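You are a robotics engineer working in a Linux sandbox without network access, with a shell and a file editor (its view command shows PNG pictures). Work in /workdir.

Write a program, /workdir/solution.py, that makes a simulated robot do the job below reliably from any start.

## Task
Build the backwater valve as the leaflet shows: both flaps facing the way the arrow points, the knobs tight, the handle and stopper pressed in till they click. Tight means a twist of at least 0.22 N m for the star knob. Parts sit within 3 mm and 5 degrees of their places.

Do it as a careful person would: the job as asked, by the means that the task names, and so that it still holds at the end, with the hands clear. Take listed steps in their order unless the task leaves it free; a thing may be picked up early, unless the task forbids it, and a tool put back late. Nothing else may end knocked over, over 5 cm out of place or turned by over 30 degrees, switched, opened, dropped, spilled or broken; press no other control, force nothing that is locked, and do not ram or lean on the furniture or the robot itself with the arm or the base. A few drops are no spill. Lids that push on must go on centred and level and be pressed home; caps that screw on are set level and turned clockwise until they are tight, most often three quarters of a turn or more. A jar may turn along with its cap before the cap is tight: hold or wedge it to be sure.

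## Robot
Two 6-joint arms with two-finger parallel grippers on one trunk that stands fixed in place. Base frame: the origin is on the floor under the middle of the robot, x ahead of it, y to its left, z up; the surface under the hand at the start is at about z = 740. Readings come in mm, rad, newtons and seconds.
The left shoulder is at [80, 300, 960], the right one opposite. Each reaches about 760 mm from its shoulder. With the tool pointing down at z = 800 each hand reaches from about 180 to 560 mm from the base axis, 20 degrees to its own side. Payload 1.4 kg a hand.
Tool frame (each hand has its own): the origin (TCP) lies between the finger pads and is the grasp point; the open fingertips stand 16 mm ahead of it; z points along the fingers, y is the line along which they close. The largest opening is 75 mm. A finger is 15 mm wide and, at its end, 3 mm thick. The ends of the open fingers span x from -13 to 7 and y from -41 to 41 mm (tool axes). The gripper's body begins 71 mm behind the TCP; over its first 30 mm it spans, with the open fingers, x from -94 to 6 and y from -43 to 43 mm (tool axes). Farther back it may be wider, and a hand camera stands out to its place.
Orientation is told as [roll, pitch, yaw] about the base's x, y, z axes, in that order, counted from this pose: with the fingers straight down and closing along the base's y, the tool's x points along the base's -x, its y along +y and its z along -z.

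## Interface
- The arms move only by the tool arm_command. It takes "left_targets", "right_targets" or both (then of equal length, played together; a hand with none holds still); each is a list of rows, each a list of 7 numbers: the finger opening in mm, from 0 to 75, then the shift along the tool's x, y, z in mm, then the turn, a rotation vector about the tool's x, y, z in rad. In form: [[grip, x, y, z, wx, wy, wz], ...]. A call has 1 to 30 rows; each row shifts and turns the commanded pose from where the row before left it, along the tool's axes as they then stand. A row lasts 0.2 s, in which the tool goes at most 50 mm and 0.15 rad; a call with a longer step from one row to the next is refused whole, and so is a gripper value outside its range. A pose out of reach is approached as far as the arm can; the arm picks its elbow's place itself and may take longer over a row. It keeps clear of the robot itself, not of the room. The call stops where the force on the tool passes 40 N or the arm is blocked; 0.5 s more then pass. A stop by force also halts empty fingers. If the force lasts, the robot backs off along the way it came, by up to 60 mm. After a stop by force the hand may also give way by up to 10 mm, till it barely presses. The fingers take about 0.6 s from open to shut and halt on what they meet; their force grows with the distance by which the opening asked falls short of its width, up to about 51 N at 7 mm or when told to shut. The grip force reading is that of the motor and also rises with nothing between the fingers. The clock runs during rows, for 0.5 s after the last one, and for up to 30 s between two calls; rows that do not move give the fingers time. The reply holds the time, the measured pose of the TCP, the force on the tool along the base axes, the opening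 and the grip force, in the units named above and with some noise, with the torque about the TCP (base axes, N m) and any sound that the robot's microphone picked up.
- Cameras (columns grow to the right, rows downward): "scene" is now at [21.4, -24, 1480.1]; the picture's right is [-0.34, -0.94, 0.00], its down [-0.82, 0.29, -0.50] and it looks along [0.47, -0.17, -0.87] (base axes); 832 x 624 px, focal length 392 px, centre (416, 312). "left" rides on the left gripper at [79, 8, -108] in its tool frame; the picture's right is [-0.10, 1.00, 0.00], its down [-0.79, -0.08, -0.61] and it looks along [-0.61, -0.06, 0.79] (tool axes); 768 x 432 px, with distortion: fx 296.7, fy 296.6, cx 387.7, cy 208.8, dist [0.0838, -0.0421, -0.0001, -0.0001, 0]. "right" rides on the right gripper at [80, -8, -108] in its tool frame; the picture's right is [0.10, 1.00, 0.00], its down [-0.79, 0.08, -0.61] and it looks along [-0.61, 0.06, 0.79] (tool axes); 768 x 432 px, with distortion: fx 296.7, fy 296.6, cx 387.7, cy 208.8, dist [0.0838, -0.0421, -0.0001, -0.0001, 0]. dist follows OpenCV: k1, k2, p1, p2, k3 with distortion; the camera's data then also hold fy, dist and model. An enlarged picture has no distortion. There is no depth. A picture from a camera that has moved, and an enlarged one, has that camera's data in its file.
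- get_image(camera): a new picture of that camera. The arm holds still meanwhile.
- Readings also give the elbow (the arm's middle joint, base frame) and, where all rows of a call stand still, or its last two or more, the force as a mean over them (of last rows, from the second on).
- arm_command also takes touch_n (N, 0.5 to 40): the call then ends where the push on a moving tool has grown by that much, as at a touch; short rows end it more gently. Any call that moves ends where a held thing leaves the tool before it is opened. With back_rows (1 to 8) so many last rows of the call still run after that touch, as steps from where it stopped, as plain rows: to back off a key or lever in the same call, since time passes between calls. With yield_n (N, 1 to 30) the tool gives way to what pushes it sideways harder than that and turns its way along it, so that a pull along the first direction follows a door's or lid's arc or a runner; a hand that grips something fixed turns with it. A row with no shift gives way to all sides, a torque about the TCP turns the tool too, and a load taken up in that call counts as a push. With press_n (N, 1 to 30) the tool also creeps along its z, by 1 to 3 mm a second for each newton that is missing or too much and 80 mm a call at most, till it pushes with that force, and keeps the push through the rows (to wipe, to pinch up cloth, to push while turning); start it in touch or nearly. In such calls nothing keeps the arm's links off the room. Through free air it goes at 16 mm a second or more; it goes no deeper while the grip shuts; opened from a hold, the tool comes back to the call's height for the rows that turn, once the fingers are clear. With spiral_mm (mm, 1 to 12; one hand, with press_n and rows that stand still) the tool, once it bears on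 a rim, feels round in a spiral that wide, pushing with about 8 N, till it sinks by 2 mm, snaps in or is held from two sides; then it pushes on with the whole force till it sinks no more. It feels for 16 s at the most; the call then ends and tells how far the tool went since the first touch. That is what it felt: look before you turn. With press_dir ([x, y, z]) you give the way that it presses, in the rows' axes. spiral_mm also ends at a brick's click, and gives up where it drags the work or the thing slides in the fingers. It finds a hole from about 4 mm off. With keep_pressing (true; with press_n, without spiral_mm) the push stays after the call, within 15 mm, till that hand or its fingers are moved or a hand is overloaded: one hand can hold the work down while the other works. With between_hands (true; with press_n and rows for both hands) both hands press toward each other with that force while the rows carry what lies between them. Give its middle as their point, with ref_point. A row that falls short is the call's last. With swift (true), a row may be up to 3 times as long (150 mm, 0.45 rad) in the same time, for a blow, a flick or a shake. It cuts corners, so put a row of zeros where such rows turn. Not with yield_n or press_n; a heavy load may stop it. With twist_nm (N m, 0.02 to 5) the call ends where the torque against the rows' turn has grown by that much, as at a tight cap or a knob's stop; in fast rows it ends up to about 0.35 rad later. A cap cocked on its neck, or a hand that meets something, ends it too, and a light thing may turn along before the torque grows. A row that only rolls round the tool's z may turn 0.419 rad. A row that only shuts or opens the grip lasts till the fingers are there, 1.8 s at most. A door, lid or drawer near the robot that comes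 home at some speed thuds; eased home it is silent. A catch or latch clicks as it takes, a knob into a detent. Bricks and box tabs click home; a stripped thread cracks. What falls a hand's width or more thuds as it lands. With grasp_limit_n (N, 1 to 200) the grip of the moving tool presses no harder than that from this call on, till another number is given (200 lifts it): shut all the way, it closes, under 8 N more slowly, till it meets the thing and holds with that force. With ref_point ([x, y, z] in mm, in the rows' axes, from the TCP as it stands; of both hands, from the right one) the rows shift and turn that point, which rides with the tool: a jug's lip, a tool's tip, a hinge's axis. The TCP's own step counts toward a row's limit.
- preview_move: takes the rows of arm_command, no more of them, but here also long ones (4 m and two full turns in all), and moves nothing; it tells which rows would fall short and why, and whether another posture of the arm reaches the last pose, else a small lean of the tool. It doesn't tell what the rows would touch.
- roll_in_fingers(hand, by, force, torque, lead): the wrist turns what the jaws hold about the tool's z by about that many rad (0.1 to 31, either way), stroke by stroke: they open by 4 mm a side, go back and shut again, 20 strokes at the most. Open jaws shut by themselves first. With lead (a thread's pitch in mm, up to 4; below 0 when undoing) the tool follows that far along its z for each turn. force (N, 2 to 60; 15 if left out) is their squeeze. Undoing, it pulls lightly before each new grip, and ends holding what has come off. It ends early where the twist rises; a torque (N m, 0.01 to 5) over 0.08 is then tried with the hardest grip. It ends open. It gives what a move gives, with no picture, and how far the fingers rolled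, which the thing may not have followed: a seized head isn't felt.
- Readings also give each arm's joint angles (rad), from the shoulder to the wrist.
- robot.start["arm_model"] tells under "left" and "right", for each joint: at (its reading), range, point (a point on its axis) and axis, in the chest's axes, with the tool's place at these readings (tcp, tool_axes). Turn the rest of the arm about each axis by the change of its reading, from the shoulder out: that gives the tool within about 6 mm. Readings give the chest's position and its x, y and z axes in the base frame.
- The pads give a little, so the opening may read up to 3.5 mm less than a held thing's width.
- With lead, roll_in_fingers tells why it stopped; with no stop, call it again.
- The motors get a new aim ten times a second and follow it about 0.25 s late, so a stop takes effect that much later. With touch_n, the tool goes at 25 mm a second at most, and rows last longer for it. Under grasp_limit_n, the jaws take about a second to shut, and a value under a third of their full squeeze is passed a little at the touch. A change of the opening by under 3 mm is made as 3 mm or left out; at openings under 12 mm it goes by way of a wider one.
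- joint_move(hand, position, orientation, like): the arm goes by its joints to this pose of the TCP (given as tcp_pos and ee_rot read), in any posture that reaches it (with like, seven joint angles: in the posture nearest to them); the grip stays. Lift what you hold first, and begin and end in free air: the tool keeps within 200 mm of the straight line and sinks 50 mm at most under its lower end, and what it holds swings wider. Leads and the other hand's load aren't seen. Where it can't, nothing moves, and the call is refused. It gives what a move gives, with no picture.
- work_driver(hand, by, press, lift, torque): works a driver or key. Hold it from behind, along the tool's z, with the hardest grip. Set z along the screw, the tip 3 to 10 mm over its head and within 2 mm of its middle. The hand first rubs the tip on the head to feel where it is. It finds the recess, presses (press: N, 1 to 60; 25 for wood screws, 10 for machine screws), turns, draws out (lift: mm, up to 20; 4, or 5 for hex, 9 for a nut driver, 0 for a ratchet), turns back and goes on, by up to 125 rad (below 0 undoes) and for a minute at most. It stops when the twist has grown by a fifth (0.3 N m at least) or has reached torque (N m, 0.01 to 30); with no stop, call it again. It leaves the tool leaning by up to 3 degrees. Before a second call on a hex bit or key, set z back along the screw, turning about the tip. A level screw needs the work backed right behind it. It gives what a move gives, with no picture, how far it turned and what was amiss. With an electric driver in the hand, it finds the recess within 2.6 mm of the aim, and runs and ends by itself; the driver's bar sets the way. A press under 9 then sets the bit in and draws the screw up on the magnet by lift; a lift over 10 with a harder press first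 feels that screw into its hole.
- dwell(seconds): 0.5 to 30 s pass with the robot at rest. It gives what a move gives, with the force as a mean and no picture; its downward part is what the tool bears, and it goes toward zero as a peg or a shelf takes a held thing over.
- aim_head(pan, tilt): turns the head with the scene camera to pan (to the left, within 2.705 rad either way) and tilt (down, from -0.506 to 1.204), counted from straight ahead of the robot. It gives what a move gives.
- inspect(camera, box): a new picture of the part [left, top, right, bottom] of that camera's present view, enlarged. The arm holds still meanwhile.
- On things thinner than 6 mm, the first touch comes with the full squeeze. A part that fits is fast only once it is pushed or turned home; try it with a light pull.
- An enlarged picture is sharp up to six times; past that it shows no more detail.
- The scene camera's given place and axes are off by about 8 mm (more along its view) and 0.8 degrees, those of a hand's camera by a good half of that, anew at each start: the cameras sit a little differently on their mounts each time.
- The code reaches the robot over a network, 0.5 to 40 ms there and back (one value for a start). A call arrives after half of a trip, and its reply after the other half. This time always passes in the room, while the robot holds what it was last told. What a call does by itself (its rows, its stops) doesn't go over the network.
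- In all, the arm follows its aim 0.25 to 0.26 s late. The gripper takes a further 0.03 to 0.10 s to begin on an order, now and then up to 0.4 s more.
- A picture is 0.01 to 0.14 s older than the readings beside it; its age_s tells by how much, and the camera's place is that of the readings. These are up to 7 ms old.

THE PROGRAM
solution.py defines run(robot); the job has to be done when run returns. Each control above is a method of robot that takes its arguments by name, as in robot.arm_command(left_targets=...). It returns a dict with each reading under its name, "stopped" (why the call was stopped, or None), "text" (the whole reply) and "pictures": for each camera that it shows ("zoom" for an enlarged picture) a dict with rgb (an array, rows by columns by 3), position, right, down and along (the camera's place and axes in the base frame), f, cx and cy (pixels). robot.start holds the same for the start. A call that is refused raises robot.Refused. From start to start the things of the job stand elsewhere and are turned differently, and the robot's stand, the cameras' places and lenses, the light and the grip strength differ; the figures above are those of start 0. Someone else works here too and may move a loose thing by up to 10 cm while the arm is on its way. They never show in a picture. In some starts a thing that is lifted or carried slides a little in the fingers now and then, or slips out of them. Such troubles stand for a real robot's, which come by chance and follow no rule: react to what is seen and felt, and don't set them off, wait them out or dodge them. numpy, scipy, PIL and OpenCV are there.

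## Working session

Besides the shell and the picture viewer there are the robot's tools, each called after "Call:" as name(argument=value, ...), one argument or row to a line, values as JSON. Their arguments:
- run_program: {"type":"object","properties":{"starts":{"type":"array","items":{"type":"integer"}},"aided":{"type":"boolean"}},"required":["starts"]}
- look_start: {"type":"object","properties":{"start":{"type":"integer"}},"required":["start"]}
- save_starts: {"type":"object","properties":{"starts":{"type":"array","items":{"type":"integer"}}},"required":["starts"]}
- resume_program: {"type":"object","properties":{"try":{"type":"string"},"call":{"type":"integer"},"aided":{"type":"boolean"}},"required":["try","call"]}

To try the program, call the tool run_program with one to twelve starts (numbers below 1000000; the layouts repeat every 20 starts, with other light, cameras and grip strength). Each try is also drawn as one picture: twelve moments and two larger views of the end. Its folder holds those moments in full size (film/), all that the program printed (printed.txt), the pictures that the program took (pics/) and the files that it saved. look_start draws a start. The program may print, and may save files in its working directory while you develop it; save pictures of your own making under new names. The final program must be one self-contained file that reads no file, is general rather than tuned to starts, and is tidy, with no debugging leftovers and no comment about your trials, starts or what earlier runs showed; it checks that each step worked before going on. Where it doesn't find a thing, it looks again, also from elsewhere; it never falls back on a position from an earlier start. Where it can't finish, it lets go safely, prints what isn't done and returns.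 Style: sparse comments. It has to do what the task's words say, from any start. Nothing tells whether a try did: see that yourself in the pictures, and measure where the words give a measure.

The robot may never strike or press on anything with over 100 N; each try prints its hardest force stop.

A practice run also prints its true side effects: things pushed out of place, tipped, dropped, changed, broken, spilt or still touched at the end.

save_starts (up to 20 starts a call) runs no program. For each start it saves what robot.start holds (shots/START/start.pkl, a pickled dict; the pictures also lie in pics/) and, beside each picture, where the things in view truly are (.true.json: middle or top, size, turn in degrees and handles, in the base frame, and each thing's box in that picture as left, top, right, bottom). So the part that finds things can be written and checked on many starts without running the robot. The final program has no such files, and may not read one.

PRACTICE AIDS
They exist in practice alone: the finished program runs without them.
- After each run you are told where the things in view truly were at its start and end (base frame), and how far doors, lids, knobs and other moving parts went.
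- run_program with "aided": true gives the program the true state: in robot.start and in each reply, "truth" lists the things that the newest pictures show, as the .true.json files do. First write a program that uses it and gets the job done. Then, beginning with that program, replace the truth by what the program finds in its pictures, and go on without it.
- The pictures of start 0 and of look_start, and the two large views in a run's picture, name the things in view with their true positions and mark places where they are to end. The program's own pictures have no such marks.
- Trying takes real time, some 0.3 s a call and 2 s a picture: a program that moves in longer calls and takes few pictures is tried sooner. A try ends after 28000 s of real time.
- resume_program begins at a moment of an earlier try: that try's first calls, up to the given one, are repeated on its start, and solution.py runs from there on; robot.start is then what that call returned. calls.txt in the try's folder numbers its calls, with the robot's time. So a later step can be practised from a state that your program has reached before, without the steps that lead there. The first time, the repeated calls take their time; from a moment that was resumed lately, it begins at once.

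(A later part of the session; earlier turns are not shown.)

```bash
cd /workdir && cat src/parts.py src/hand.py src/arm.py
```

```text
# ---------------------------------------------------------------- the parts

TABLE, FLANGE = 740.0, 890.0
STUDS = [(-97.0, 77.0), (97.0, 77.0), (-97.0, -77.0), (97.0, -77.0)]
STUD_TOP, FLOOR, SLOTS = 20.0, -130.0, (-45.0, 25.0)
TEST, LOCK, BOSS_TOP, BAR = -64.0, 58.0, 20.0, -3.0
FIFTH = 2 * math.pi / 5
ALONG_X = pose(R=ry(math.pi / 2))


def frame_boxes(shape, inner, outer, z0, z1):
    (a, b), (c, d) = inner, outer
    for box in ((-c, c, b, d), (-c, c, -d, -b), (-c, -a, -d, d), (a, c, -d, d)):
        shape.box(*box, z0, z1, False)
    return shape


def flow_marks():
    """What tells the body's ends apart: the arrow on each side and the slots."""
    s = Shape()
    arrow = ((-40, -92), (-40, -105), (12, -105), (12, -115), (43, -98.5), (12, -82), (12, -92))
    for side in (-1, 1):
        s.path([(x, side * 68.2, z) for x, z in arrow], closed=True)
        for slot, x in itertools.product(SLOTS, (-8.2, -3.3, 3.3, 8.2)):
            s.path([(slot + x, side * 55, FLOOR), (slot + x, side * 55, -20)])
    return frame_boxes(frame_boxes(s, (80, 63), (112, 92), -7.5, 0), (80, 63), (85, 68), -140, -1)


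def body_shape():
    """Origin in the middle of the flange's top, x along the flow."""
    s = frame_boxes(frame_boxes(Shape(), (80, 63), (112, 92), -7.5, 0), (80, 63), (85, 68), -140, -1)
    rim = rectangle(-111.85, 111.85, -91.85, 91.85)
    s.loop(rim, 0).loop(rim, -7.4).loop(rectangle(-80, 80, -63, 63), 0)
    s.box(-149, 149, -79, 79, -150, -140, False).loop(rectangle(-149, 149, -79, 79), -149.5)
    for x, y in STUDS:
        s.drum(x, y, 3.9, 0, 18.5, rings=()).ring(x, y, 3, 19.6)
    for x, y in rectangle(-85.2, 85.2, -68, 68):
        s.path([(x, y, -140), (x, y, -8)])
    return s.drum(76, 0, 55, 85, 165, ALONG_X, (1,)).drum(76, 0, 64, -165, -85, ALONG_X, (), False)


def lid_shape():
    s = Shape().box(-111.8, 111.8, -91.8, 91.8, 0.3, 8).box(BAR - 6.6, BAR + 6.6, -43.8, 43.8, 8, 35)
    for x, y in STUDS:
        s.ring(x, y, 4.75, 8)
    s.drum(TEST, 0, 17.7, 8, BOSS_TOP - 0.4).ring(TEST, 0, 12.1, BOSS_TOP - 0.4)
    return s.drum(LOCK, 0, 11.6, 8, BOSS_TOP - 0.4).ring(LOCK, 0, 5.7, BOSS_TOP - 0.4)


def lid_marks():
    """What tells the lid's ends apart."""
    s = lid_shape()
    s.lines = [(a, b) for a, b in s.lines if a[2] > 19 and b[2] > 19 and a[2] < 21]
    return s


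def gasket_shape():
    s = frame_boxes(Shape(), (82, 64), (110, 90), 0, 3)
    for z in (0, 3):
        s.loop(rectangle(-110, 110, -90, 90), z).loop(rectangle(-82, 82, -64, 64), z)
    for x, y in STUDS:
        s.ring(x, y, 4.55, 3)
    return s


def gate_shape():
    """Origin in the middle of the lower edge, x to the flap's side."""
    s = Shape().box(-3, 3, -62, 62, 0, 116).box(-6.7, 6.7, -21.5, 21.5, 108, 129.6).box(3, 12, -16, 16, 98, 109, False)
    return s.drum(-59.5, 0, 47.6, 3, 8, ALONG_X, (1,), False).drum(-59.5, 0, 19.2, 8, 10.7, ALONG_X, (1,), False)


def knob_shape():
    """A lobe lies along x."""
    a = np.arange(60) * math.pi / 30
    star = (17.4 + 2.6 * np.cos(5 * a))[:, None] * np.c_[np.cos(a), np.sin(a)]
    s = Shape().loop(star * 0.977, 25.5).loop(star * 0.982, 12.6).drum(0, 0, 9.15, 0, 12.6, rings=(0,))
    for k in range(5):
        s.solid(np.r_[[(0, 0)], star[np.arange(-6, 7, 2) + 12 * k] * 0.97], 12.8, 25.3)
        s.drum(14.3, 0, 5.7, 13.6, 24.5, pose(R=rz(k * FIFTH)), ())
    return s


def handle_shape():
    """Origin at the end of the shaft, the bar along x."""
    return Shape().drum(0, 0, 5.4, 0, 31, rings=(0,)).drum(0, 0, 11, 31, 39).box(-26.7, 26.7, -7.4, 7.4, 40.2, 56.7)


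def stopper_shape():
    s = Shape().drum(0, 0, 11.9, 0, 11.5, rings=(0,)).drum(0, 0, 17.5, 11.5, 14.1)
    return s.drum(0, 0, 12.9, 14.1, 30.5, rings=(1,)).ring(0, 0, 11.4, 32)


def rack_shape():
    s = Shape().box(-60, 60, -70, 70, 0, 10)
    for x, dx, y in itertools.product((-35, 35), (-9, 9), (-61.5, 61.5)):
        s.box(x + dx - 5, x + dx + 5, y - 8.5, y + 8.5, 10, 45, False)
    return s


BODY, FLOW_MARKS, LID, LID_MARKS, GASKET = body_shape(), flow_marks(), lid_shape(), lid_marks(), gasket_shape()
GATE, KNOB, HANDLE, STOPPER, RACK = gate_shape(), knob_shape(), handle_shape(), stopper_shape(), rack_shape()
BLOCK = Shape().box(-35, 35, -35, 35, 0, 34).ring(0, 0, 7, 34)
REST = Shape().box(-65, -55, -88, 88, 0, 16, False).box(55, 65, -88, 88, 0, 16, False).box(-55, 55, -10, 10, 0, 16, False)


# ---------------------------------------------------------------- the hands

FINGER_LEVELS = [(16, -5, 2.8), (13, -9, 3.2), (-17, -30, 6.3), (-34, -41, 13.2), (-46, -50, 19), (-52, -60, 25), (-62, -92, 27)]
OPEN = 75.0
TIPS = vec(0, 0, 12)
CAMERA_SIDE = {"left": 8.0, "right": -8.0}


@functools.lru_cache(None)
def hand_shape(hand, opening):
    """In tool axes; with no hand named, without the camera."""
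    s = Shape()
    for side in (-1, 1):
        for levels in (FINGER_LEVELS[:3], FINGER_LEVELS[2:5], FINGER_LEVELS[4:]):
            s.hull([(x, side * (opening / 2 + y), z) for z, back, thick in levels for x in (back, 6.5) for y in (0, thick)])
    wide = max(opening / 2 + 27, 45)
    s.box(-94, 10, -wide, wide, -80, -60, False).box(-96, 18, -48, 48, -100, -80, False)
    s.solid(circle(-44, 0, 36, 10), -205, -100)
    if hand is None:
        return s
    y = CAMERA_SIDE[hand]
    s.hull([(x, y + d, z + e) for x, z in ((-15, -135), (88, -121)) for d in (-7, 7) for e in (-7, 7)])
    return s.hull(list(itertools.product((-13, 13), repeat=3)), pose((89, y, -120), ry(-0.657)))


def finger_outline():
    """The open fingers' edges as the hand's own camera sees them."""
    s, half = Shape(), OPEN / 2
    for side in (-1, 1):
        inner = [(4.2, 15.5), (-7.5, 14), (-12.8, 8), (-19.5, 0), (-25.2, -10), (-31.8, -20), (-40.6, -34)]
        outer = [(3.9, 3.1, 15), (5.4, 3.3, 8), (5.9, 4.4, 0), (5.9, 6.1, -10), (7.9, 6.2, -17), (7.9, 10, -26), (7.9, 14.9, -38)]
        s.path([(x, side * half, z) for x, z in inner]).path([(x, side * (half + y), z) for x, y, z in outer])
        for _ in range(8):
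            s.path([(4.2, side * (half + 0.6), 16), (4.2, side * (half + 2), 16)])
    s.corners.append(np.reshape(s.lines, (-1, 3)))
    return s


def link_balls(joints):
    """Balls (centre, radius) that cover the forearm and wrist."""
    return np.r_[np.c_[np.linspace(joints[1], joints[2], 7), np.full(7, 50)],
                 np.c_[np.linspace(joints[2], joints[3], 3), np.full(3, 42)]]


def link_shape(joints):
    s = Shape()
    for a, b, r in zip(joints, joints[1:], (58, 55, 45)):
        s.hull([p + r * unit(vec(*d)) for p in (a, b) for d in itertools.product((-1, 0, 1), repeat=3) if sum(map(abs, d)) in (1, 3)])
    return s


# ---------------------------------------------------------------- arms and cameras

HANDS = ("left", "right")
STAND = Shape().box(-300, 150, -430, 430, 0, 915, False).box(-120, 90, -90, 90, 900, 1560, False)
# Expected sizes of an arm's errors: joint offsets, sag, play, and where it stands from the work.
ERROR_SIZES = np.r_[[0.03] * 5, 0.06, 1e-6, 0.001, 0.002, 0.004, 0.006, 0.006, 1e-6, 0.004, 0.004, 0.004, 0.004, 0.015,
                    15, 15, 1.5, 0.003, 0.003, 0.015]
SHARPEST = 4.0  # pixels per mm worth having
LEVERS = vec(600, 600, 450, 300, 230, 170)


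class Trouble(Exception):
    """A step that did not work."""


class Thing:
    def __init__(self, name, shape, T):
        self.name, self.shape, self.T = name, shape, T


class Camera:
    def __init__(self, cell, name):
        self.cell, self.name = cell, name
        self.wide = cell.robot.start["pictures"][name]

    def sight(self, T=None):
        """An empty view from where the camera is, or from T."""
        view = copy.copy(self.blank)
        view.T, view.blocks = self.pose() if T is None else T, self.cell.blocks(self.name)
        return view

    def blank(self):
        return View(self.wide)

    def look(self, points=None, margin=0.0):
        """A new picture: the whole, or the part that holds the points and a margin (mm) round them."""
        box = None if points is None else self.box(np.atleast_2d(points), margin)
        if box is None:
            picture = self.cell.call("get_image", camera=self.name)["pictures"][self.name]
        else:
            picture = self.cell.call("inspect", camera=self.name, box=box)["pictures"]["zoom"]
        view = View(picture, self.pose())
        view.blocks = self.cell.blocks(self.name)
        return view

    def box(self, points, margin):
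        view = self.sight()
        depth = apply(inv(view.T), points)[:, 2:]
        if depth.min() < 30:
            return None
        uv, pad = view.project(points), margin * view.f / depth
        low, high = np.clip((uv - pad).min(0), 0, view.size), np.clip((uv + pad).max(0), 0, view.size)
        share = max(((high - low) / view.size).max(), 1 / 6, view.f / depth.mean() / SHARPEST)
        if share > 0.85:
            return None
        size = np.round(view.size * share)
        corner = np.round(np.clip((low + high - size) / 2, 0, view.size - size))
        return [int(v) for v in (*corner, *(corner + size))]


class Head(Camera):
    def __init__(self, cell):
        super().__init__(cell, "scene")
        self.given, self.fix = camera_pose(self.wide), np.eye(4)
        self.home = self.angles = tuple(cell.robot.start["head pan, tilt"])

    def pose(self):
        return self.given @ self.fix

    def turn(self, pan, tilt):
        if (pan, tilt) != self.angles:
            self.cell.call("aim_head", pan=float(pan), tilt=float(tilt))
            self.angles = (pan, tilt)
            self.given = camera_pose(self.cell.call("get_image", camera="scene")["pictures"]["scene"])


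class Arm(Camera):
    """Poses are true ones, unless they are called read or aim: those are as the motors tell them."""

    def __init__(self, cell, hand):
        super().__init__(cell, hand)
        self.kin = Kinematics(cell.robot.start, hand)
        self.take(cell.robot.start)
        self.aim, self.grip = self.read, OPEN
        self.errors, self.sightings = np.zeros(len(ERROR_SIZES)), []
        self.mount = self.mount_prior = inv(self.read) @ camera_pose(self.wide)
        self.mount_sizes = vec(4, 4, 4, 0.007, 0.007, 0.007)
        self.held, self.hold, self.grasp, self.taken, self.local = None, None, np.eye(4), np.eye(4), np.eye(4)
        self.sure = None
        self.rest = vec(-1.2 * self.kin.sign, -0.3, 1.7, 1.2, 0, 0)

    def take(self, reply):
        h = self.name
        if h + "_tcp_pos" in reply:
            self.read = pose(reply[h + "_tcp_pos"], Rotation.from_euler("xyz", reply[h + "_ee_rot"]).as_matrix() @ DOWN_POSE)
            self.q = self.kin.solve(self.read)[0]
            self.opening = float(reply[h + "_opening"])
            self.force, self.torque = vec(*reply[h + "_contact_force"]), vec(*reply[h + "_ft_torque"])

    # ---- what the joints' errors do

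    def bend(self, q, e):
        load = self.kin.load(q)
        return e[:6] + e[6:12] * load + e[12:18] * np.tanh(load / 0.1)

    def footing(self, e):
        """Where the arm stands, with the correction that holds near its present posture."""
        return self.local @ twisted(np.eye(4), e[18:24], self.kin.base)

    def place(self, q=None, errors=None):
        q, e = self.q if q is None else q, self.errors if errors is None else errors
        return self.footing(e) @ self.kin.forward(q + self.bend(q, e))

    def pose(self):
        return self.place() @ self.mount

    def joints_for(self, T):
        """The motors' angles for a tool pose, and their margin from the limits."""
        true, margin = self.kin.solve(inv(self.footing(self.errors)) @ T)
        if margin < -0.12 or true[2] <= FORE_BEND:
            return true, margin
        q = true - self.bend(true - self.errors[:6], self.errors)
        return q, self.kin.margin(q)

    def margins(self, T):
        """The same margin, roughly, for many poses."""
        q, margin = self.kin.solve(inv(self.footing(self.errors)) @ T)
        q = q - self.bend(vec(0, 0.7, 1.1, 0.6, 0, 0), self.errors)
        return np.where(q[..., 2] < FORE_BEND + 0.06, np.minimum(margin, 0), self.kin.margin(q))

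    def aim_for(self, T):
        return self.kin.forward(self.joints_for(T)[0])

    def learn(self, T, fit):
        """Takes in how a thing known to be at T was seen from here; the fit turns about the tool."""
        slop = np.diag(vec(0.7, 0.7, 0.7, 0.002, 0.002, 0.002) ** 2)
        weight = np.linalg.cholesky(np.linalg.inv(2 * fit.spread() + slop)).T
        self.sightings.append((self.q, T @ inv(fit.T) @ self.pose(), weight))
        sizes = np.r_[ERROR_SIZES, self.mount_sizes]

        def misfit(x):
            out, mount = [x / sizes], twisted(self.mount_prior, x[-6:], TIPS)
            for q, camera, weight in self.sightings:
                tool = self.place(q, x)
                r = weight @ twist_between(camera, tool @ mount, tool[:3, 3])
                out.append(r / (1 + r @ r / 25) ** 0.25)
            return np.concatenate(out)

        x, steps = np.r_[self.errors, twist_between(self.mount_prior, self.mount, TIPS)], np.diag(sizes / 100)
        for _ in range(3):
            r = misfit(x)
            x = x - steps @ np.linalg.lstsq(np.array([misfit(x + d) - r for d in steps]).T, r, rcond=None)[0]
        self.errors, self.mount = x[:-6], twisted(self.mount_prior, x[-6:], TIPS)

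    # ---- room

    def shape(self, opening=None, camera=True):
        opening = self.opening if opening is None else opening
        return hand_shape(self.name if camera else None, 2 * round(opening / 2))

    def links(self, q):
        return self.kin.chain(q + self.errors[:6])[0] + self.errors[18:21]

    def bodies(self, q=None, opening=None):
        q = self.q if q is None else q
        return [(self.shape(opening), self.place(q)), (link_shape(self.links(q)), np.eye(4))]

    def room(self, q, obstacles, opening=None, load=None):
        """How far the arm, its hand and a load (points in tool axes) stay from the obstacles and the table."""
        hand, balls = self.shape(opening).cloud, link_balls(self.links(q))
        points = np.r_[apply(self.place(q), hand if load is None else np.r_[hand, load]), balls[:, :3]]
        radius = np.r_[np.zeros(len(points) - len(balls)), balls[:, 3]]
        return min([(points[:, 2] - radius).min() - TABLE] +
                   [shape.clearance(apply(inv(T), points), radius) for shape, T in obstacles])

    def room_at(self, T, obstacles, opening=None, load=None):
        q, margin = self.joints_for(T)
        return self.room(q, obstacles, opening, load) if margin > 0 else -100.0

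    def route(self, goal, want, slope):
        """Corners of a path in joint angles whose room grows by slope from both ends to want."""
        obstacles, rng = self.cell.obstacles(self), self.cell.rng
        load = apply(self.grasp, self.held.shape.cloud) if self.held else None
        ends = [(q, self.room(q, obstacles, None, load) - 1.5) for q in (self.q, goal)]

        def length(a, b):
            return np.linalg.norm((b - a) * LEVERS, axis=-1)

        def advance(a, b):
            """How far, as a share, the way from a to b is free."""
            done, good, total = 0.0, 0.0, length(a, b) + 1e-6
            while good < 1:
                q = a + (b - a) * min(1.0, done / total)
                spare = self.room(q, obstacles, None, load) - min(want, *(r + slope * length(q, e) for e, r in ends))
                if spare < 0:
                    break
                good, done = min(1.0, done / total), done + spare + 10
            return good

        def shortened(path):
            for _ in range(25 * (len(path) > 2)):
                i, j = sorted(rng.choice(len(path) - 1, 2, replace=False))
                a, b = (path[k] + (path[k + 1] - path[k]) * rng.choice([s, rng.random()]) for k, s in ((i, 0), (j, 1)))
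                new = path[:i + 1] + [a, b] + path[j + 1:]
                new = [q for q, after in zip(new, new[1:]) if length(q, after) > 1e-6] + [goal]
                if sum(map(length, new, new[1:])) + 60 * len(new) < sum(map(length, path, path[1:])) + 60 * len(path) and advance(a, b) == 1:
                    path = new
                if len(path) < 3:
                    break
            return path

        if advance(self.q, goal) == 1:
            return [self.q, goal]
        trees = ([[self.q]], [[goal]])
        for k in range(800):
            tree, other = trees[k % 2], trees[1 - k % 2]
            branch = tree[int(rng.random() ** 0.7 * len(tree))]
            step = (rng.normal(size=6) + vec(0, -0.6, 0, 0, 0, 0)) * rng.uniform(0.08, 0.4)
            step = np.clip(branch[-1] + step, self.kin.low + 0.06, self.kin.high - 0.06) - branch[-1]
            share = advance(branch[-1], branch[-1] + step)
            if share > 0.3:
                tree.append(branch + [branch[-1] + step * share])
                meet = min(other, key=lambda b: length(b[-1], tree[-1][-1]))
                if advance(tree[-1][-1], meet[-1]) == 1:
                    path = tree[-1] + meet[::-1]
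                    return shortened(path[::-1] if k % 2 else path)

    # ---- moving

    def rows(self, aims):
        steps = [inv(a) @ b for a, b in zip([self.aim] + aims, aims)]
        return [[float(v) for v in (self.grip, *D[:3, 3], *rotvec(D))] for D in steps]

    def send(self, aims, **options):
        """Returns why the move was cut short, if it was."""
        for k in range(0, len(aims), 30):
            part = aims[k:k + 30]
            reply = self.cell.call("arm_command", **{self.name + "_targets": self.rows(part)}, **options)
            self.aim = self.read if reply["stopped"] or "out of reach" in reply["text"] else part[-1]
            if reply["stopped"]:
                return reply["stopped"]

    def travel(self, goal, want=25.0):
        """To a tool pose or to joint angles, round what is in the way."""
        self.local, self.sure = np.eye(4), None
        if goal.ndim == 2:
            goal, margin = self.joints_for(goal)
            if margin < 0:
                raise Trouble(f"out of the {self.name} arm's reach")
        path = self.route(goal, want, 0.2) or self.route(goal, want / 2, 0.05)
        if not path:
            raise Trouble(f"no clear way for the {self.name} arm")
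        self.aim, aims = self.read, []
        stride, swing = (28, 0.085) if self.held else (44, 0.13)
        for a, b in zip(path, path[1:]):
            n = 1
            while True:
                poses = [self.kin.forward(a + (b - a) * s * s * (3 - 2 * s)) for s in np.linspace(0, 1, n + 1)]
                over = max(max(d / stride, t / swing) for d, t in map(gap, poses, poses[1:]))
                if over <= 1:
                    break
                n = max(n + 1, int(n * over))
            aims += poses[1:]
        stop = self.send(aims + aims[-1:])
        if stop:
            raise Trouble(f"the {self.name} arm was stopped on its way: {stop}")

    def glide(self, T, speed=80.0, **options):
        """In a straight line, at this speed (mm/s)."""
        goal = self.aim_for(T)
        d, a = gap(self.aim, goal)
        n = math.ceil(max(d / (0.2 * speed), a / min(0.12, 0.0012 * speed), 0.5))
        return self.send([blend(self.aim, goal, k / n) for k in range(1, n + 1)] + [goal], **options)

    def settle(self, T, within=0.6, points=None, tries=5):
        """Takes out what the soft joints leave of a move, as it shows at these points (tool axes)."""
        goal, points = self.aim_for(T), np.array([TIPS, (0, 0, -30)]) if points is None else points
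        for k in range(tries):
            off = np.linalg.norm((apply(self.read, points) - apply(goal, points)) * (1, 1, 0.5), axis=1).max()
            self.cell.log.append(np.round(twist_between(goal, self.read, goal[:3, 3]) * (1, 1, 1, 100, 100, 100), 1))
            if off < within or off > 30:
                break
            self.aim = blend(goal, self.read, 0.7 if k else 1.0)
            self.send([goal, goal])
        return off

    def fingers(self, opening, **options):
        self.grip = float(np.clip(opening, 0, OPEN))
        self.send([self.aim] * 3, **options)

    def retire(self):
        if np.abs(self.q - self.rest).max() > 0.1:
            self.travel(self.rest)


class Cell:
    """The robot and what is known of the things round it."""

    def __init__(self, robot):
        self.robot, self.things, self.rng = robot, {}, np.random.default_rng(0)
        self.arms = [Arm(self, hand) for hand in HANDS]
        self.head = Head(self)

    def call(self, tool, **arguments):
        reply = getattr(self.robot, tool)(**arguments)
        for arm in self.arms:
            arm.take(reply)
            if arm.held:
                arm.held.T = arm.place() @ arm.grasp
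        return reply

    def other(self, arm):
        return self.arms[arm is self.arms[0]]

    def obstacles(self, arm=None, without=()):
        """With an arm: what it has to keep clear of now. Without: what stands on the bench."""
        skip = [*without, *([arm.held] if arm else [a.held for a in self.arms])]
        found = [(STAND, np.eye(4))] + [(t.shape, t.T) for t in self.things.values() if t not in skip]
        return found + (self.other(arm).bodies() if arm else [])

    def blocks(self, camera):
        found = {t.name: (t.shape, t.T, 0.5) for t in self.things.values()}
        for arm in self.arms:
            if arm.name == camera:
                found[arm.name] = (arm.shape(camera=False), arm.place(), 1.5)
            else:
                (hand, T), (links, _) = arm.bodies()
                found[arm.name], found[arm.name + " arm"] = (hand, T, 2.5), (links, np.eye(4), 0.0)
        return found
```

```bash
cd /workdir && cat src/cal.py src/plan.py
```

```text
# ---------------------------------------------------------------- getting the cameras and arms right

class Bench(Cell):
    def anchor(self, T):
        """Fits the bolted body in the head's view and corrects that camera, so that the body is level at its height."""
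        view = self.head.look(apply(T, np.concatenate(BODY.corners)), 25)
        fit = find_edges(BODY, T, [view], [12, 12, 8, 0.015, 0.015, 0.04])
        fit = fit_edges(BODY, fit.T, [view], [30, 30, 30, 0.03, 0.03, 0.1], 8, spacing=3)
        if fit.support < 0.4:
            raise Trouble("the valve body is not clearly seen")
        level = turned(np.eye(4), rot(np.cross(fit.T[:3, 2], UP)), view.T[:3, 3])
        level[2, 3] += FLANGE - (level @ fit.T)[2, 3]
        self.head.fix = inv(self.head.given) @ level @ view.T
        self.body = self.things["body"] = Thing("body", BODY, pose((level @ fit.T)[:3, 3], rz(yaw_of(level @ fit.T))))
        return fit

    def viewpoints(self, arm, target, distances, slopes, obstacles, room=55.0):
        """Postures from which the hand's camera looks down on the target, at these distances (mm) and slopes."""
        heading = math.atan2(*(target - arm.kin.base)[1::-1])
        for u in self.rng.uniform(-1, 1, (4000, 6)):
            R = tool_axes(heading + 1.7 * u[0], 0.45 + 0.9 * u[1], u[2])
            ray = unit(arm.mount[:3, :3] @ vec(0.45 * u[3], -0.34 + 0.12 * u[4], 1))
            if slopes[0] < -(R @ ray)[2] < slopes[1]:
                q, margin = arm.joints_for(pose(target - R @ (arm.mount[:3, 3] + ray * np.interp(u[5], (-1, 1), distances)), R))
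                if margin > 0.12 and arm.room(q, obstacles) > room:
                    yield q

    def body_views(self, arm, count):
        """Postures, as different as can be, from which the hand's camera sees the body."""
        found = list(itertools.islice(self.viewpoints(arm, apply(self.body.T, (0, 0, -30)), (270, 410), (0.45, 1), self.obstacles(arm)), 80))
        chosen = [min(found, key=lambda q: abs(q[4]) + abs(q[5]))] if found else []
        while len(chosen) < min(count, len(found)):
            chosen.append(max(found, key=lambda q: min(np.linalg.norm((q - c) * vec(1, 1.5, 1.5, 1, 1, 0.6)) for c in chosen)))
        tour = chosen[:1]
        for _ in chosen[1:]:
            tour.append(min((q for q in chosen if not any(q is t for t in tour)), key=lambda q: np.abs(q - tour[-1]).max()))
        return tour

    def sight_body(self, arm, view, doubt):
        """Corrects the arm's errors by how the body shows in its view."""
        view, T = view.without("body"), self.body.T
        loose = doubt * vec(1, 1, 1, 0.004, 0.004, 0.004)
        fit = find_edges(BODY, T, [view], loose, arm.place()[:3, 3], 5)
        if fit.support > 0.4 and fit.count > 100:
            fit = fit_edges(BODY, fit.T, [view], 3 * loose, 5, arm.place()[:3, 3], spacing=4)
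            self.note('body', view, BODY, fit, T, loose)
            arm.learn(T, fit)
            return fit

    def sight_fingers(self, arm, view):
        """Corrects the camera's place on the hand by how the open fingers show; tells whether they did."""
        view = view.without(*view.blocks)
        view.T = arm.mount
        fit = find_edges(finger_outline(), np.eye(4), [view], [4, 4, 4, 0.002, 0.002, 0.002], spacing=3)
        if fit.support > 0.7:
            arm.mount = arm.mount_prior = shifted(arm.mount, TIPS - apply(fit.T, TIPS))
            arm.mount_sizes[:3] = 0.5
        return fit.support > 0.7

    def calibrate(self, arm):
        fingers = False
        for q in self.body_views(arm, 8):
            arm.travel(q, 50)
            fingers = fingers or self.sight_fingers(arm, arm.look(apply(arm.place(), finger_outline().corners[0]), 6))
            known = len(arm.sightings)
            view = arm.look(apply(self.body.T, np.concatenate(BODY.corners)), 40 if known < 2 else 10)
            self.sight_body(arm, view, 12 if known < 1 else 7 if known < 3 else 4)
        if len(arm.sightings) < 4:
            raise Trouble(f"the {arm.name} hand's camera does not make out the body")


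# ---------------------------------------------------------------- grips and how to chain them

Grip = collections.namedtuple("Grip", "T width opening cost")
Kind = collections.namedtuple("Kind", "grips lift middle")
BACK_OFF, EXTRA_LEG = 70.0, 2.0


def pinch(tip, R, width, cost=0.0, spare=14.0):
    """The grip that has the fingertips at this point of a thing."""
    return Grip(pose(vec(*tip) - 14 * R[:, 2], R), width, min(OPEN, width + spare), cost)


def tip_drop(lean):
    return 2 * math.cos(lean) + 6.5 * abs(math.sin(lean))


def angles(first, last, step):
    return np.radians(np.arange(first, last + 0.1, step))


def gate_grips():
    for yaw, lean in itertools.product((0, math.pi), angles(-90, 90, 7.5)):
        for depth, cost in ((7, 0.0), (1, 0.5))[:1 + (abs(lean) > 1)]:
            tip = rz(yaw) @ vec(depth * math.sin(lean), 0, 118.5 + tip_drop(lean))
            yield pinch(tip, tool_axes(yaw, lean), 44, cost)
    for yaw, lean in itertools.product((-math.pi / 2, math.pi / 2), angles(-60, 75, 15)):
        yield pinch(rz(yaw) @ vec(10 * math.sin(lean), 0, 111.5 + tip_drop(lean)), tool_axes(yaw, lean), 14)
    for y, z, off, flip in itertools.product((-41, 41), (22, 97), angles(-45, 45, 7.5), (0, math.pi)):
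        inward = math.atan2(-math.copysign(1, y), math.copysign(1, z - 60))
        yield pinch((0, y, z), tool_axes(math.pi / 2, inward + off) @ rz(flip), 6, 0.4, 20)


def gasket_grips():
    for lean, flip, side in itertools.product(angles(0, 45, 7.5), (0, math.pi), (-1, 1)):
        z = tip_drop(lean) - 5.5
        for y in (-40, -20, 0, 20, 40):
            yield pinch((96 * side, y, z), tool_axes(math.pi / 2 + flip, lean), 28, (y / 50) ** 2, 12)
        for x in (-30, 0, 30):
            yield pinch((x, 77 * side, z), tool_axes(flip, lean), 26, (x / 50) ** 2, 12)


def lid_grips():
    for lean, flip, y in itertools.product(angles(-15, 52.5, 7.5), (0, math.pi), (-20, 0)):
        tip = vec(BAR, 0, 12 + tip_drop(lean)) + rz(flip) @ vec(0, y + 14 * math.sin(lean), 0)
        yield pinch(tip, tool_axes(math.pi / 2 + flip, lean), 14, abs(y) / 30, 20)
    for lean, yaw in itertools.product(angles(0, 45, 15), angles(0, 345, 15)):
        yield pinch((TEST, 0, 10.5 + tip_drop(lean)), tool_axes(yaw, lean), 36, 3.0)


def knob_grips():
    for lean, k in itertools.product(angles(-15, 52.5, 7.5), range(10)):
        yaw = math.pi / 2 + k * FIFTH / 2
        yield pinch(rz(yaw) @ vec(4 * math.sin(lean) - 4 * math.cos(lean), 0, 6 + tip_drop(lean)), tool_axes(yaw, lean), 36)


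def handle_grips():
    for lean, flip in itertools.product(angles(-180, 172.5, 7.5), (0, math.pi)):
        R = tool_axes(math.pi / 2 + flip, lean)
        for depth in (7, 3, 0):
            yield pinch(vec(0, 0, 48.5) + R @ vec(1, 0, depth), R, 56, (7 - depth) / 8, 12)
        yield pinch(vec(0, 0, 31) + R @ vec(1, 0, 4), R, 22, 1.0)


def stopper_grips():
    for lean, yaw in itertools.product(angles(-15, 52.5, 7.5), angles(0, 345, 15)):
        yield pinch((0, 0, 16.5 + tip_drop(lean)), tool_axes(yaw, lean), 26, spare=18)


@functools.lru_cache(None)
def kind_of(shape):
    grips, lift, middle = {GATE: (gate_grips, 50, 62), GASKET: (gasket_grips, 25, 0), LID: (lid_grips, 45, 5), KNOB: (knob_grips, 35, 15),
                           HANDLE: (handle_grips, 35, 40), STOPPER: (stopper_grips, 35, 16)}[shape]
    fit = [g for g in grips() if shape.clearance(apply(g.T, hand_shape("left", g.opening).cloud)) > 1.2]
    return Kind(fit, lift, vec(0, 0, middle))


def backed(T, by=BACK_OFF, up=1.0):
    """Tool poses drawn back along the fingers, and up."""
    way = up * UP - T[..., :3, 2]
    return shifted(T, way * by / np.linalg.norm(way, axis=-1, keepdims=True))


def strain(margin):
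    return np.where(margin > 0.035, 1.5 * np.clip(1 - margin / 0.35, 0, 1) ** 3, np.inf)


class Planner:
    """Finds the holds that take a thing to a goal: one, or more by way of the bench or from hand to hand.

    A hold is a number that stands for an arm and a grip. A goal is a cost and the poses that the thing passes through."""

    def __init__(self, cell, thing, goals):
        self.cell, self.thing, self.goals, self.kind = cell, thing, goals, kind_of(thing.shape)
        self.holder = next((arm for arm in cell.arms if arm.held is thing), None)
        self.grips = list(self.kind.grips)
        if self.holder:
            self.grips.append(self.holder.hold._replace(T=inv(self.holder.grasp)))
        self.G = np.array([g.T for g in self.grips])
        self.obstacles = cell.obstacles(without=[thing])
        self.cost = np.tile([g.cost for g in self.grips], 2)
        self.put = np.array([cost + self.strains(np.array(poses)).max(0) for cost, poses in goals])
        self.places = [thing.T]
        self.rest = self.resting(self.places)
        self.swap, self.checked = None, {}

    def hold(self, h):
        return self.cell.arms[h // len(self.grips)], self.grips[h % len(self.grips)]

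    def strains(self, poses, change=lambda T: T):
        parts = [change(poses[k:k + 200, None] @ self.G) for k in range(0, len(poses), 200)]
        return np.hstack([np.concatenate([strain(arm.margins(T)) for T in parts]) for arm in self.cell.arms])

    def resting(self, places):
        poses = np.array(places)
        corners = np.concatenate(hand_shape("left", OPEN).corners)
        lowest = np.array([(poses[:, 2] @ G @ np.c_[corners, np.ones(len(corners))].T).min(1) for G in self.G]).T
        cost = np.maximum.reduce([self.strains(poses), self.strains(poses, backed) / 2,
                                  self.strains(poses, lambda T: shifted(T, self.kind.lift * UP)) / 2])
        return np.where(np.tile(lowest, 2) > TABLE + 2, cost, np.inf)

    def add_bench(self):
        self.places += self.cell.free_places(self.thing)
        self.rest = np.r_[self.rest[:1], self.resting(self.places)[1:]]

    def add_air(self):
        rng, n = np.random.default_rng(1), len(self.grips)
        self.air = np.array([pose(p - R @ self.kind.middle, R) for p, R in
                             zip(self.cell.free_air(5000), Rotation.random(5000, rng).as_matrix())])
        pull = np.cross(self.kind.middle - self.G[:, :3, 3], self.air[:, None, 2, :3])
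        twist = np.abs((pull * self.G[:, :3, 1]).sum(2)) / 60
        self.aloft = np.maximum(self.strains(self.air), self.strains(self.air, lambda T: backed(T, 60, 0))) + np.tile(twist ** 2, 2)
        like = np.exp(-8 * self.aloft)
        pairs = -np.log(like[:, :n].T @ like[:, n:] + 1e-300) / 8
        self.swap = np.full((2 * n, 2 * n), np.inf)
        self.swap[:n, n:] = np.where(pairs < 20, np.maximum(pairs, 0), np.inf)
        self.swap[n:, :n] = self.swap[:n, n:].T

    # ---- checks, made only for the steps that a chain would use

    def room_to_take(self, h, P):
        arm, grip = self.hold(h)
        T, obstacles = P @ grip.T, self.obstacles + [(self.thing.shape, P)]
        return min(arm.room_at(T, self.obstacles, grip.opening), arm.room_at(backed(T, 12), obstacles, grip.opening) + 1,
                   arm.room_at(backed(T, 35), obstacles, grip.opening), arm.room_at(backed(T), obstacles, grip.opening) - 4,
                   arm.room_at(shifted(T, self.kind.lift * UP), self.obstacles, grip.width))

    def room_to_put(self, h, k):
        arm, grip = self.hold(h)
        poses = self.goals[k][1]
        return min(min(arm.room_at(P @ grip.T, self.obstacles, grip.width + 8) for P in poses),
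                   arm.room_at(backed(poses[-1] @ grip.T, 40), self.obstacles, grip.width + 8))

    def room_between(self, a, b):
        (giver, g), (taker, t) = self.hold(a), self.hold(b)
        pairs = [(g.T, g.width, backed(t.T, d, 0), t.opening) for d in (0, 30)]
        pairs += [(backed(g.T, d, 0), g.width + 8, t.T, t.width) for d in (0, 30)]
        room = 60.0
        for A, wide_a, B, wide_b in pairs:
            if room > 4:
                room = min(room, giver.shape(wide_a).clearance(apply(inv(A) @ B, taker.shape(wide_b).cloud), within=15))
        return min(room, *(self.thing.shape.clearance(apply(backed(x.T, d, 0), taker.shape(x.opening).cloud)) + 3
                           for x in (g, t) for d in (15, 35))) if room > 4 else room

    def meeting(self, a, b):
        (giver, g), (taker, t) = self.hold(a), self.hold(b)
        cost = self.aloft[:, a] + self.aloft[:, b]
        for k in np.argsort(cost)[:12]:
            P = self.air[k]
            load = apply(inv(g.T), self.thing.shape.cloud)
            if np.isfinite(cost[k]) and giver.room_at(P @ g.T, self.obstacles, g.opening, load) > 30:
                links = giver.bodies(giver.joints_for(P @ g.T)[0])[1:]
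                if min(taker.room_at(backed(P @ t.T, d, 0), self.obstacles + links, t.opening) for d in (0, 60)) > 20:
                    return P

    def passes(self, step):
        """Checks a step; one that fails is struck out, and one with little room costs more."""
        if step not in self.checked:
            what, h, k = step
            table, at = {"place": (self.rest, (k, h)), "put": (self.put, (k, h)), "pass": (self.swap, (h, k))}[what]
            room = (self.room_to_take(h, self.places[k]) if what == "place" else
                    self.room_to_put(h, k) if what == "put" else self.room_between(h, k) - 2)
            self.checked[step] = self.meeting(h, k) if what == "pass" and room > 2 else room
            extra = np.inf if room <= 2 or self.checked[step] is None else max(0.0, 0.1 * (5 - room))
            table[at] += extra
            return extra == 0
        return True

    # ---- search

    def chain(self):
        direct = self.put.min(0)
        value, by_bench, by_air = self.cost + direct, np.full(len(direct), np.inf), np.full(len(direct), np.inf)
        for _ in range(3 if len(self.places) > 1 or self.swap is not None else 0):
            if len(self.places) > 1:
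                onward = (self.rest[1:] + value).min(1)
                by_bench = (self.rest[1:] + onward[:, None]).min(0) + EXTRA_LEG
            if self.swap is not None:
                by_air = (self.swap + value).min(1) + 1.5 * EXTRA_LEG
            value = self.cost + np.minimum.reduce([direct, by_bench, by_air])
        if self.holder:
            h = (self.cell.arms.index(self.holder) + 1) * len(self.grips) - 1
            total, steps = value[h], []
        else:
            h = int(np.argmin(self.rest[0] + value))
            total, steps = self.rest[0, h] + value[h], [("place", h, 0)]
        while np.isfinite(total) and len(steps) < 12:
            way = np.argmin([direct[h], by_bench[h], by_air[h]])
            if way == 0:
                return total, steps + [("put", h, int(np.argmin(self.put[:, h])))]
            if way == 1:
                k = 1 + int(np.argmin(self.rest[1:, h] + onward))
                after = int(np.argmin(self.rest[k] + value))
                steps += [("place", h, k), ("place", after, k)]
            else:
                after = int(np.argmin(self.swap[h] + value))
                steps.append(("pass", h, after))
            h = after
        return np.inf, None

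    def best(self):
        for _ in range(2500):
            total, steps = self.chain()
            if steps is None or all([self.passes(step) for step in steps]):
                return total, steps
        return np.inf, None

    def solve(self):
        """Steps: ("take", arm, grip), ("lay", pose), ("pass", pose, arm, grip) and at last ("put", goal's poses)."""
        total, steps = self.best()
        for widen, bound in ((self.add_bench, 1.5 * EXTRA_LEG), (self.add_air, 4 * EXTRA_LEG)):
            if total > bound:
                widen()
                total, steps = self.best()
        if steps is None:
            raise Trouble(f"no way found to bring the {self.thing.name} to its place")
        self.total, holding, plan = total, bool(self.holder), []
        for step in steps:
            what, h, k = step
            if what == "place":
                plan.append(("lay", self.places[k]) if holding else ("take", *self.hold(h)))
                holding = not holding
            else:
                plan.append(("put", self.goals[k][1]) if what == "put" else ("pass", self.checked[step], *self.hold(k)))
        return plan
```

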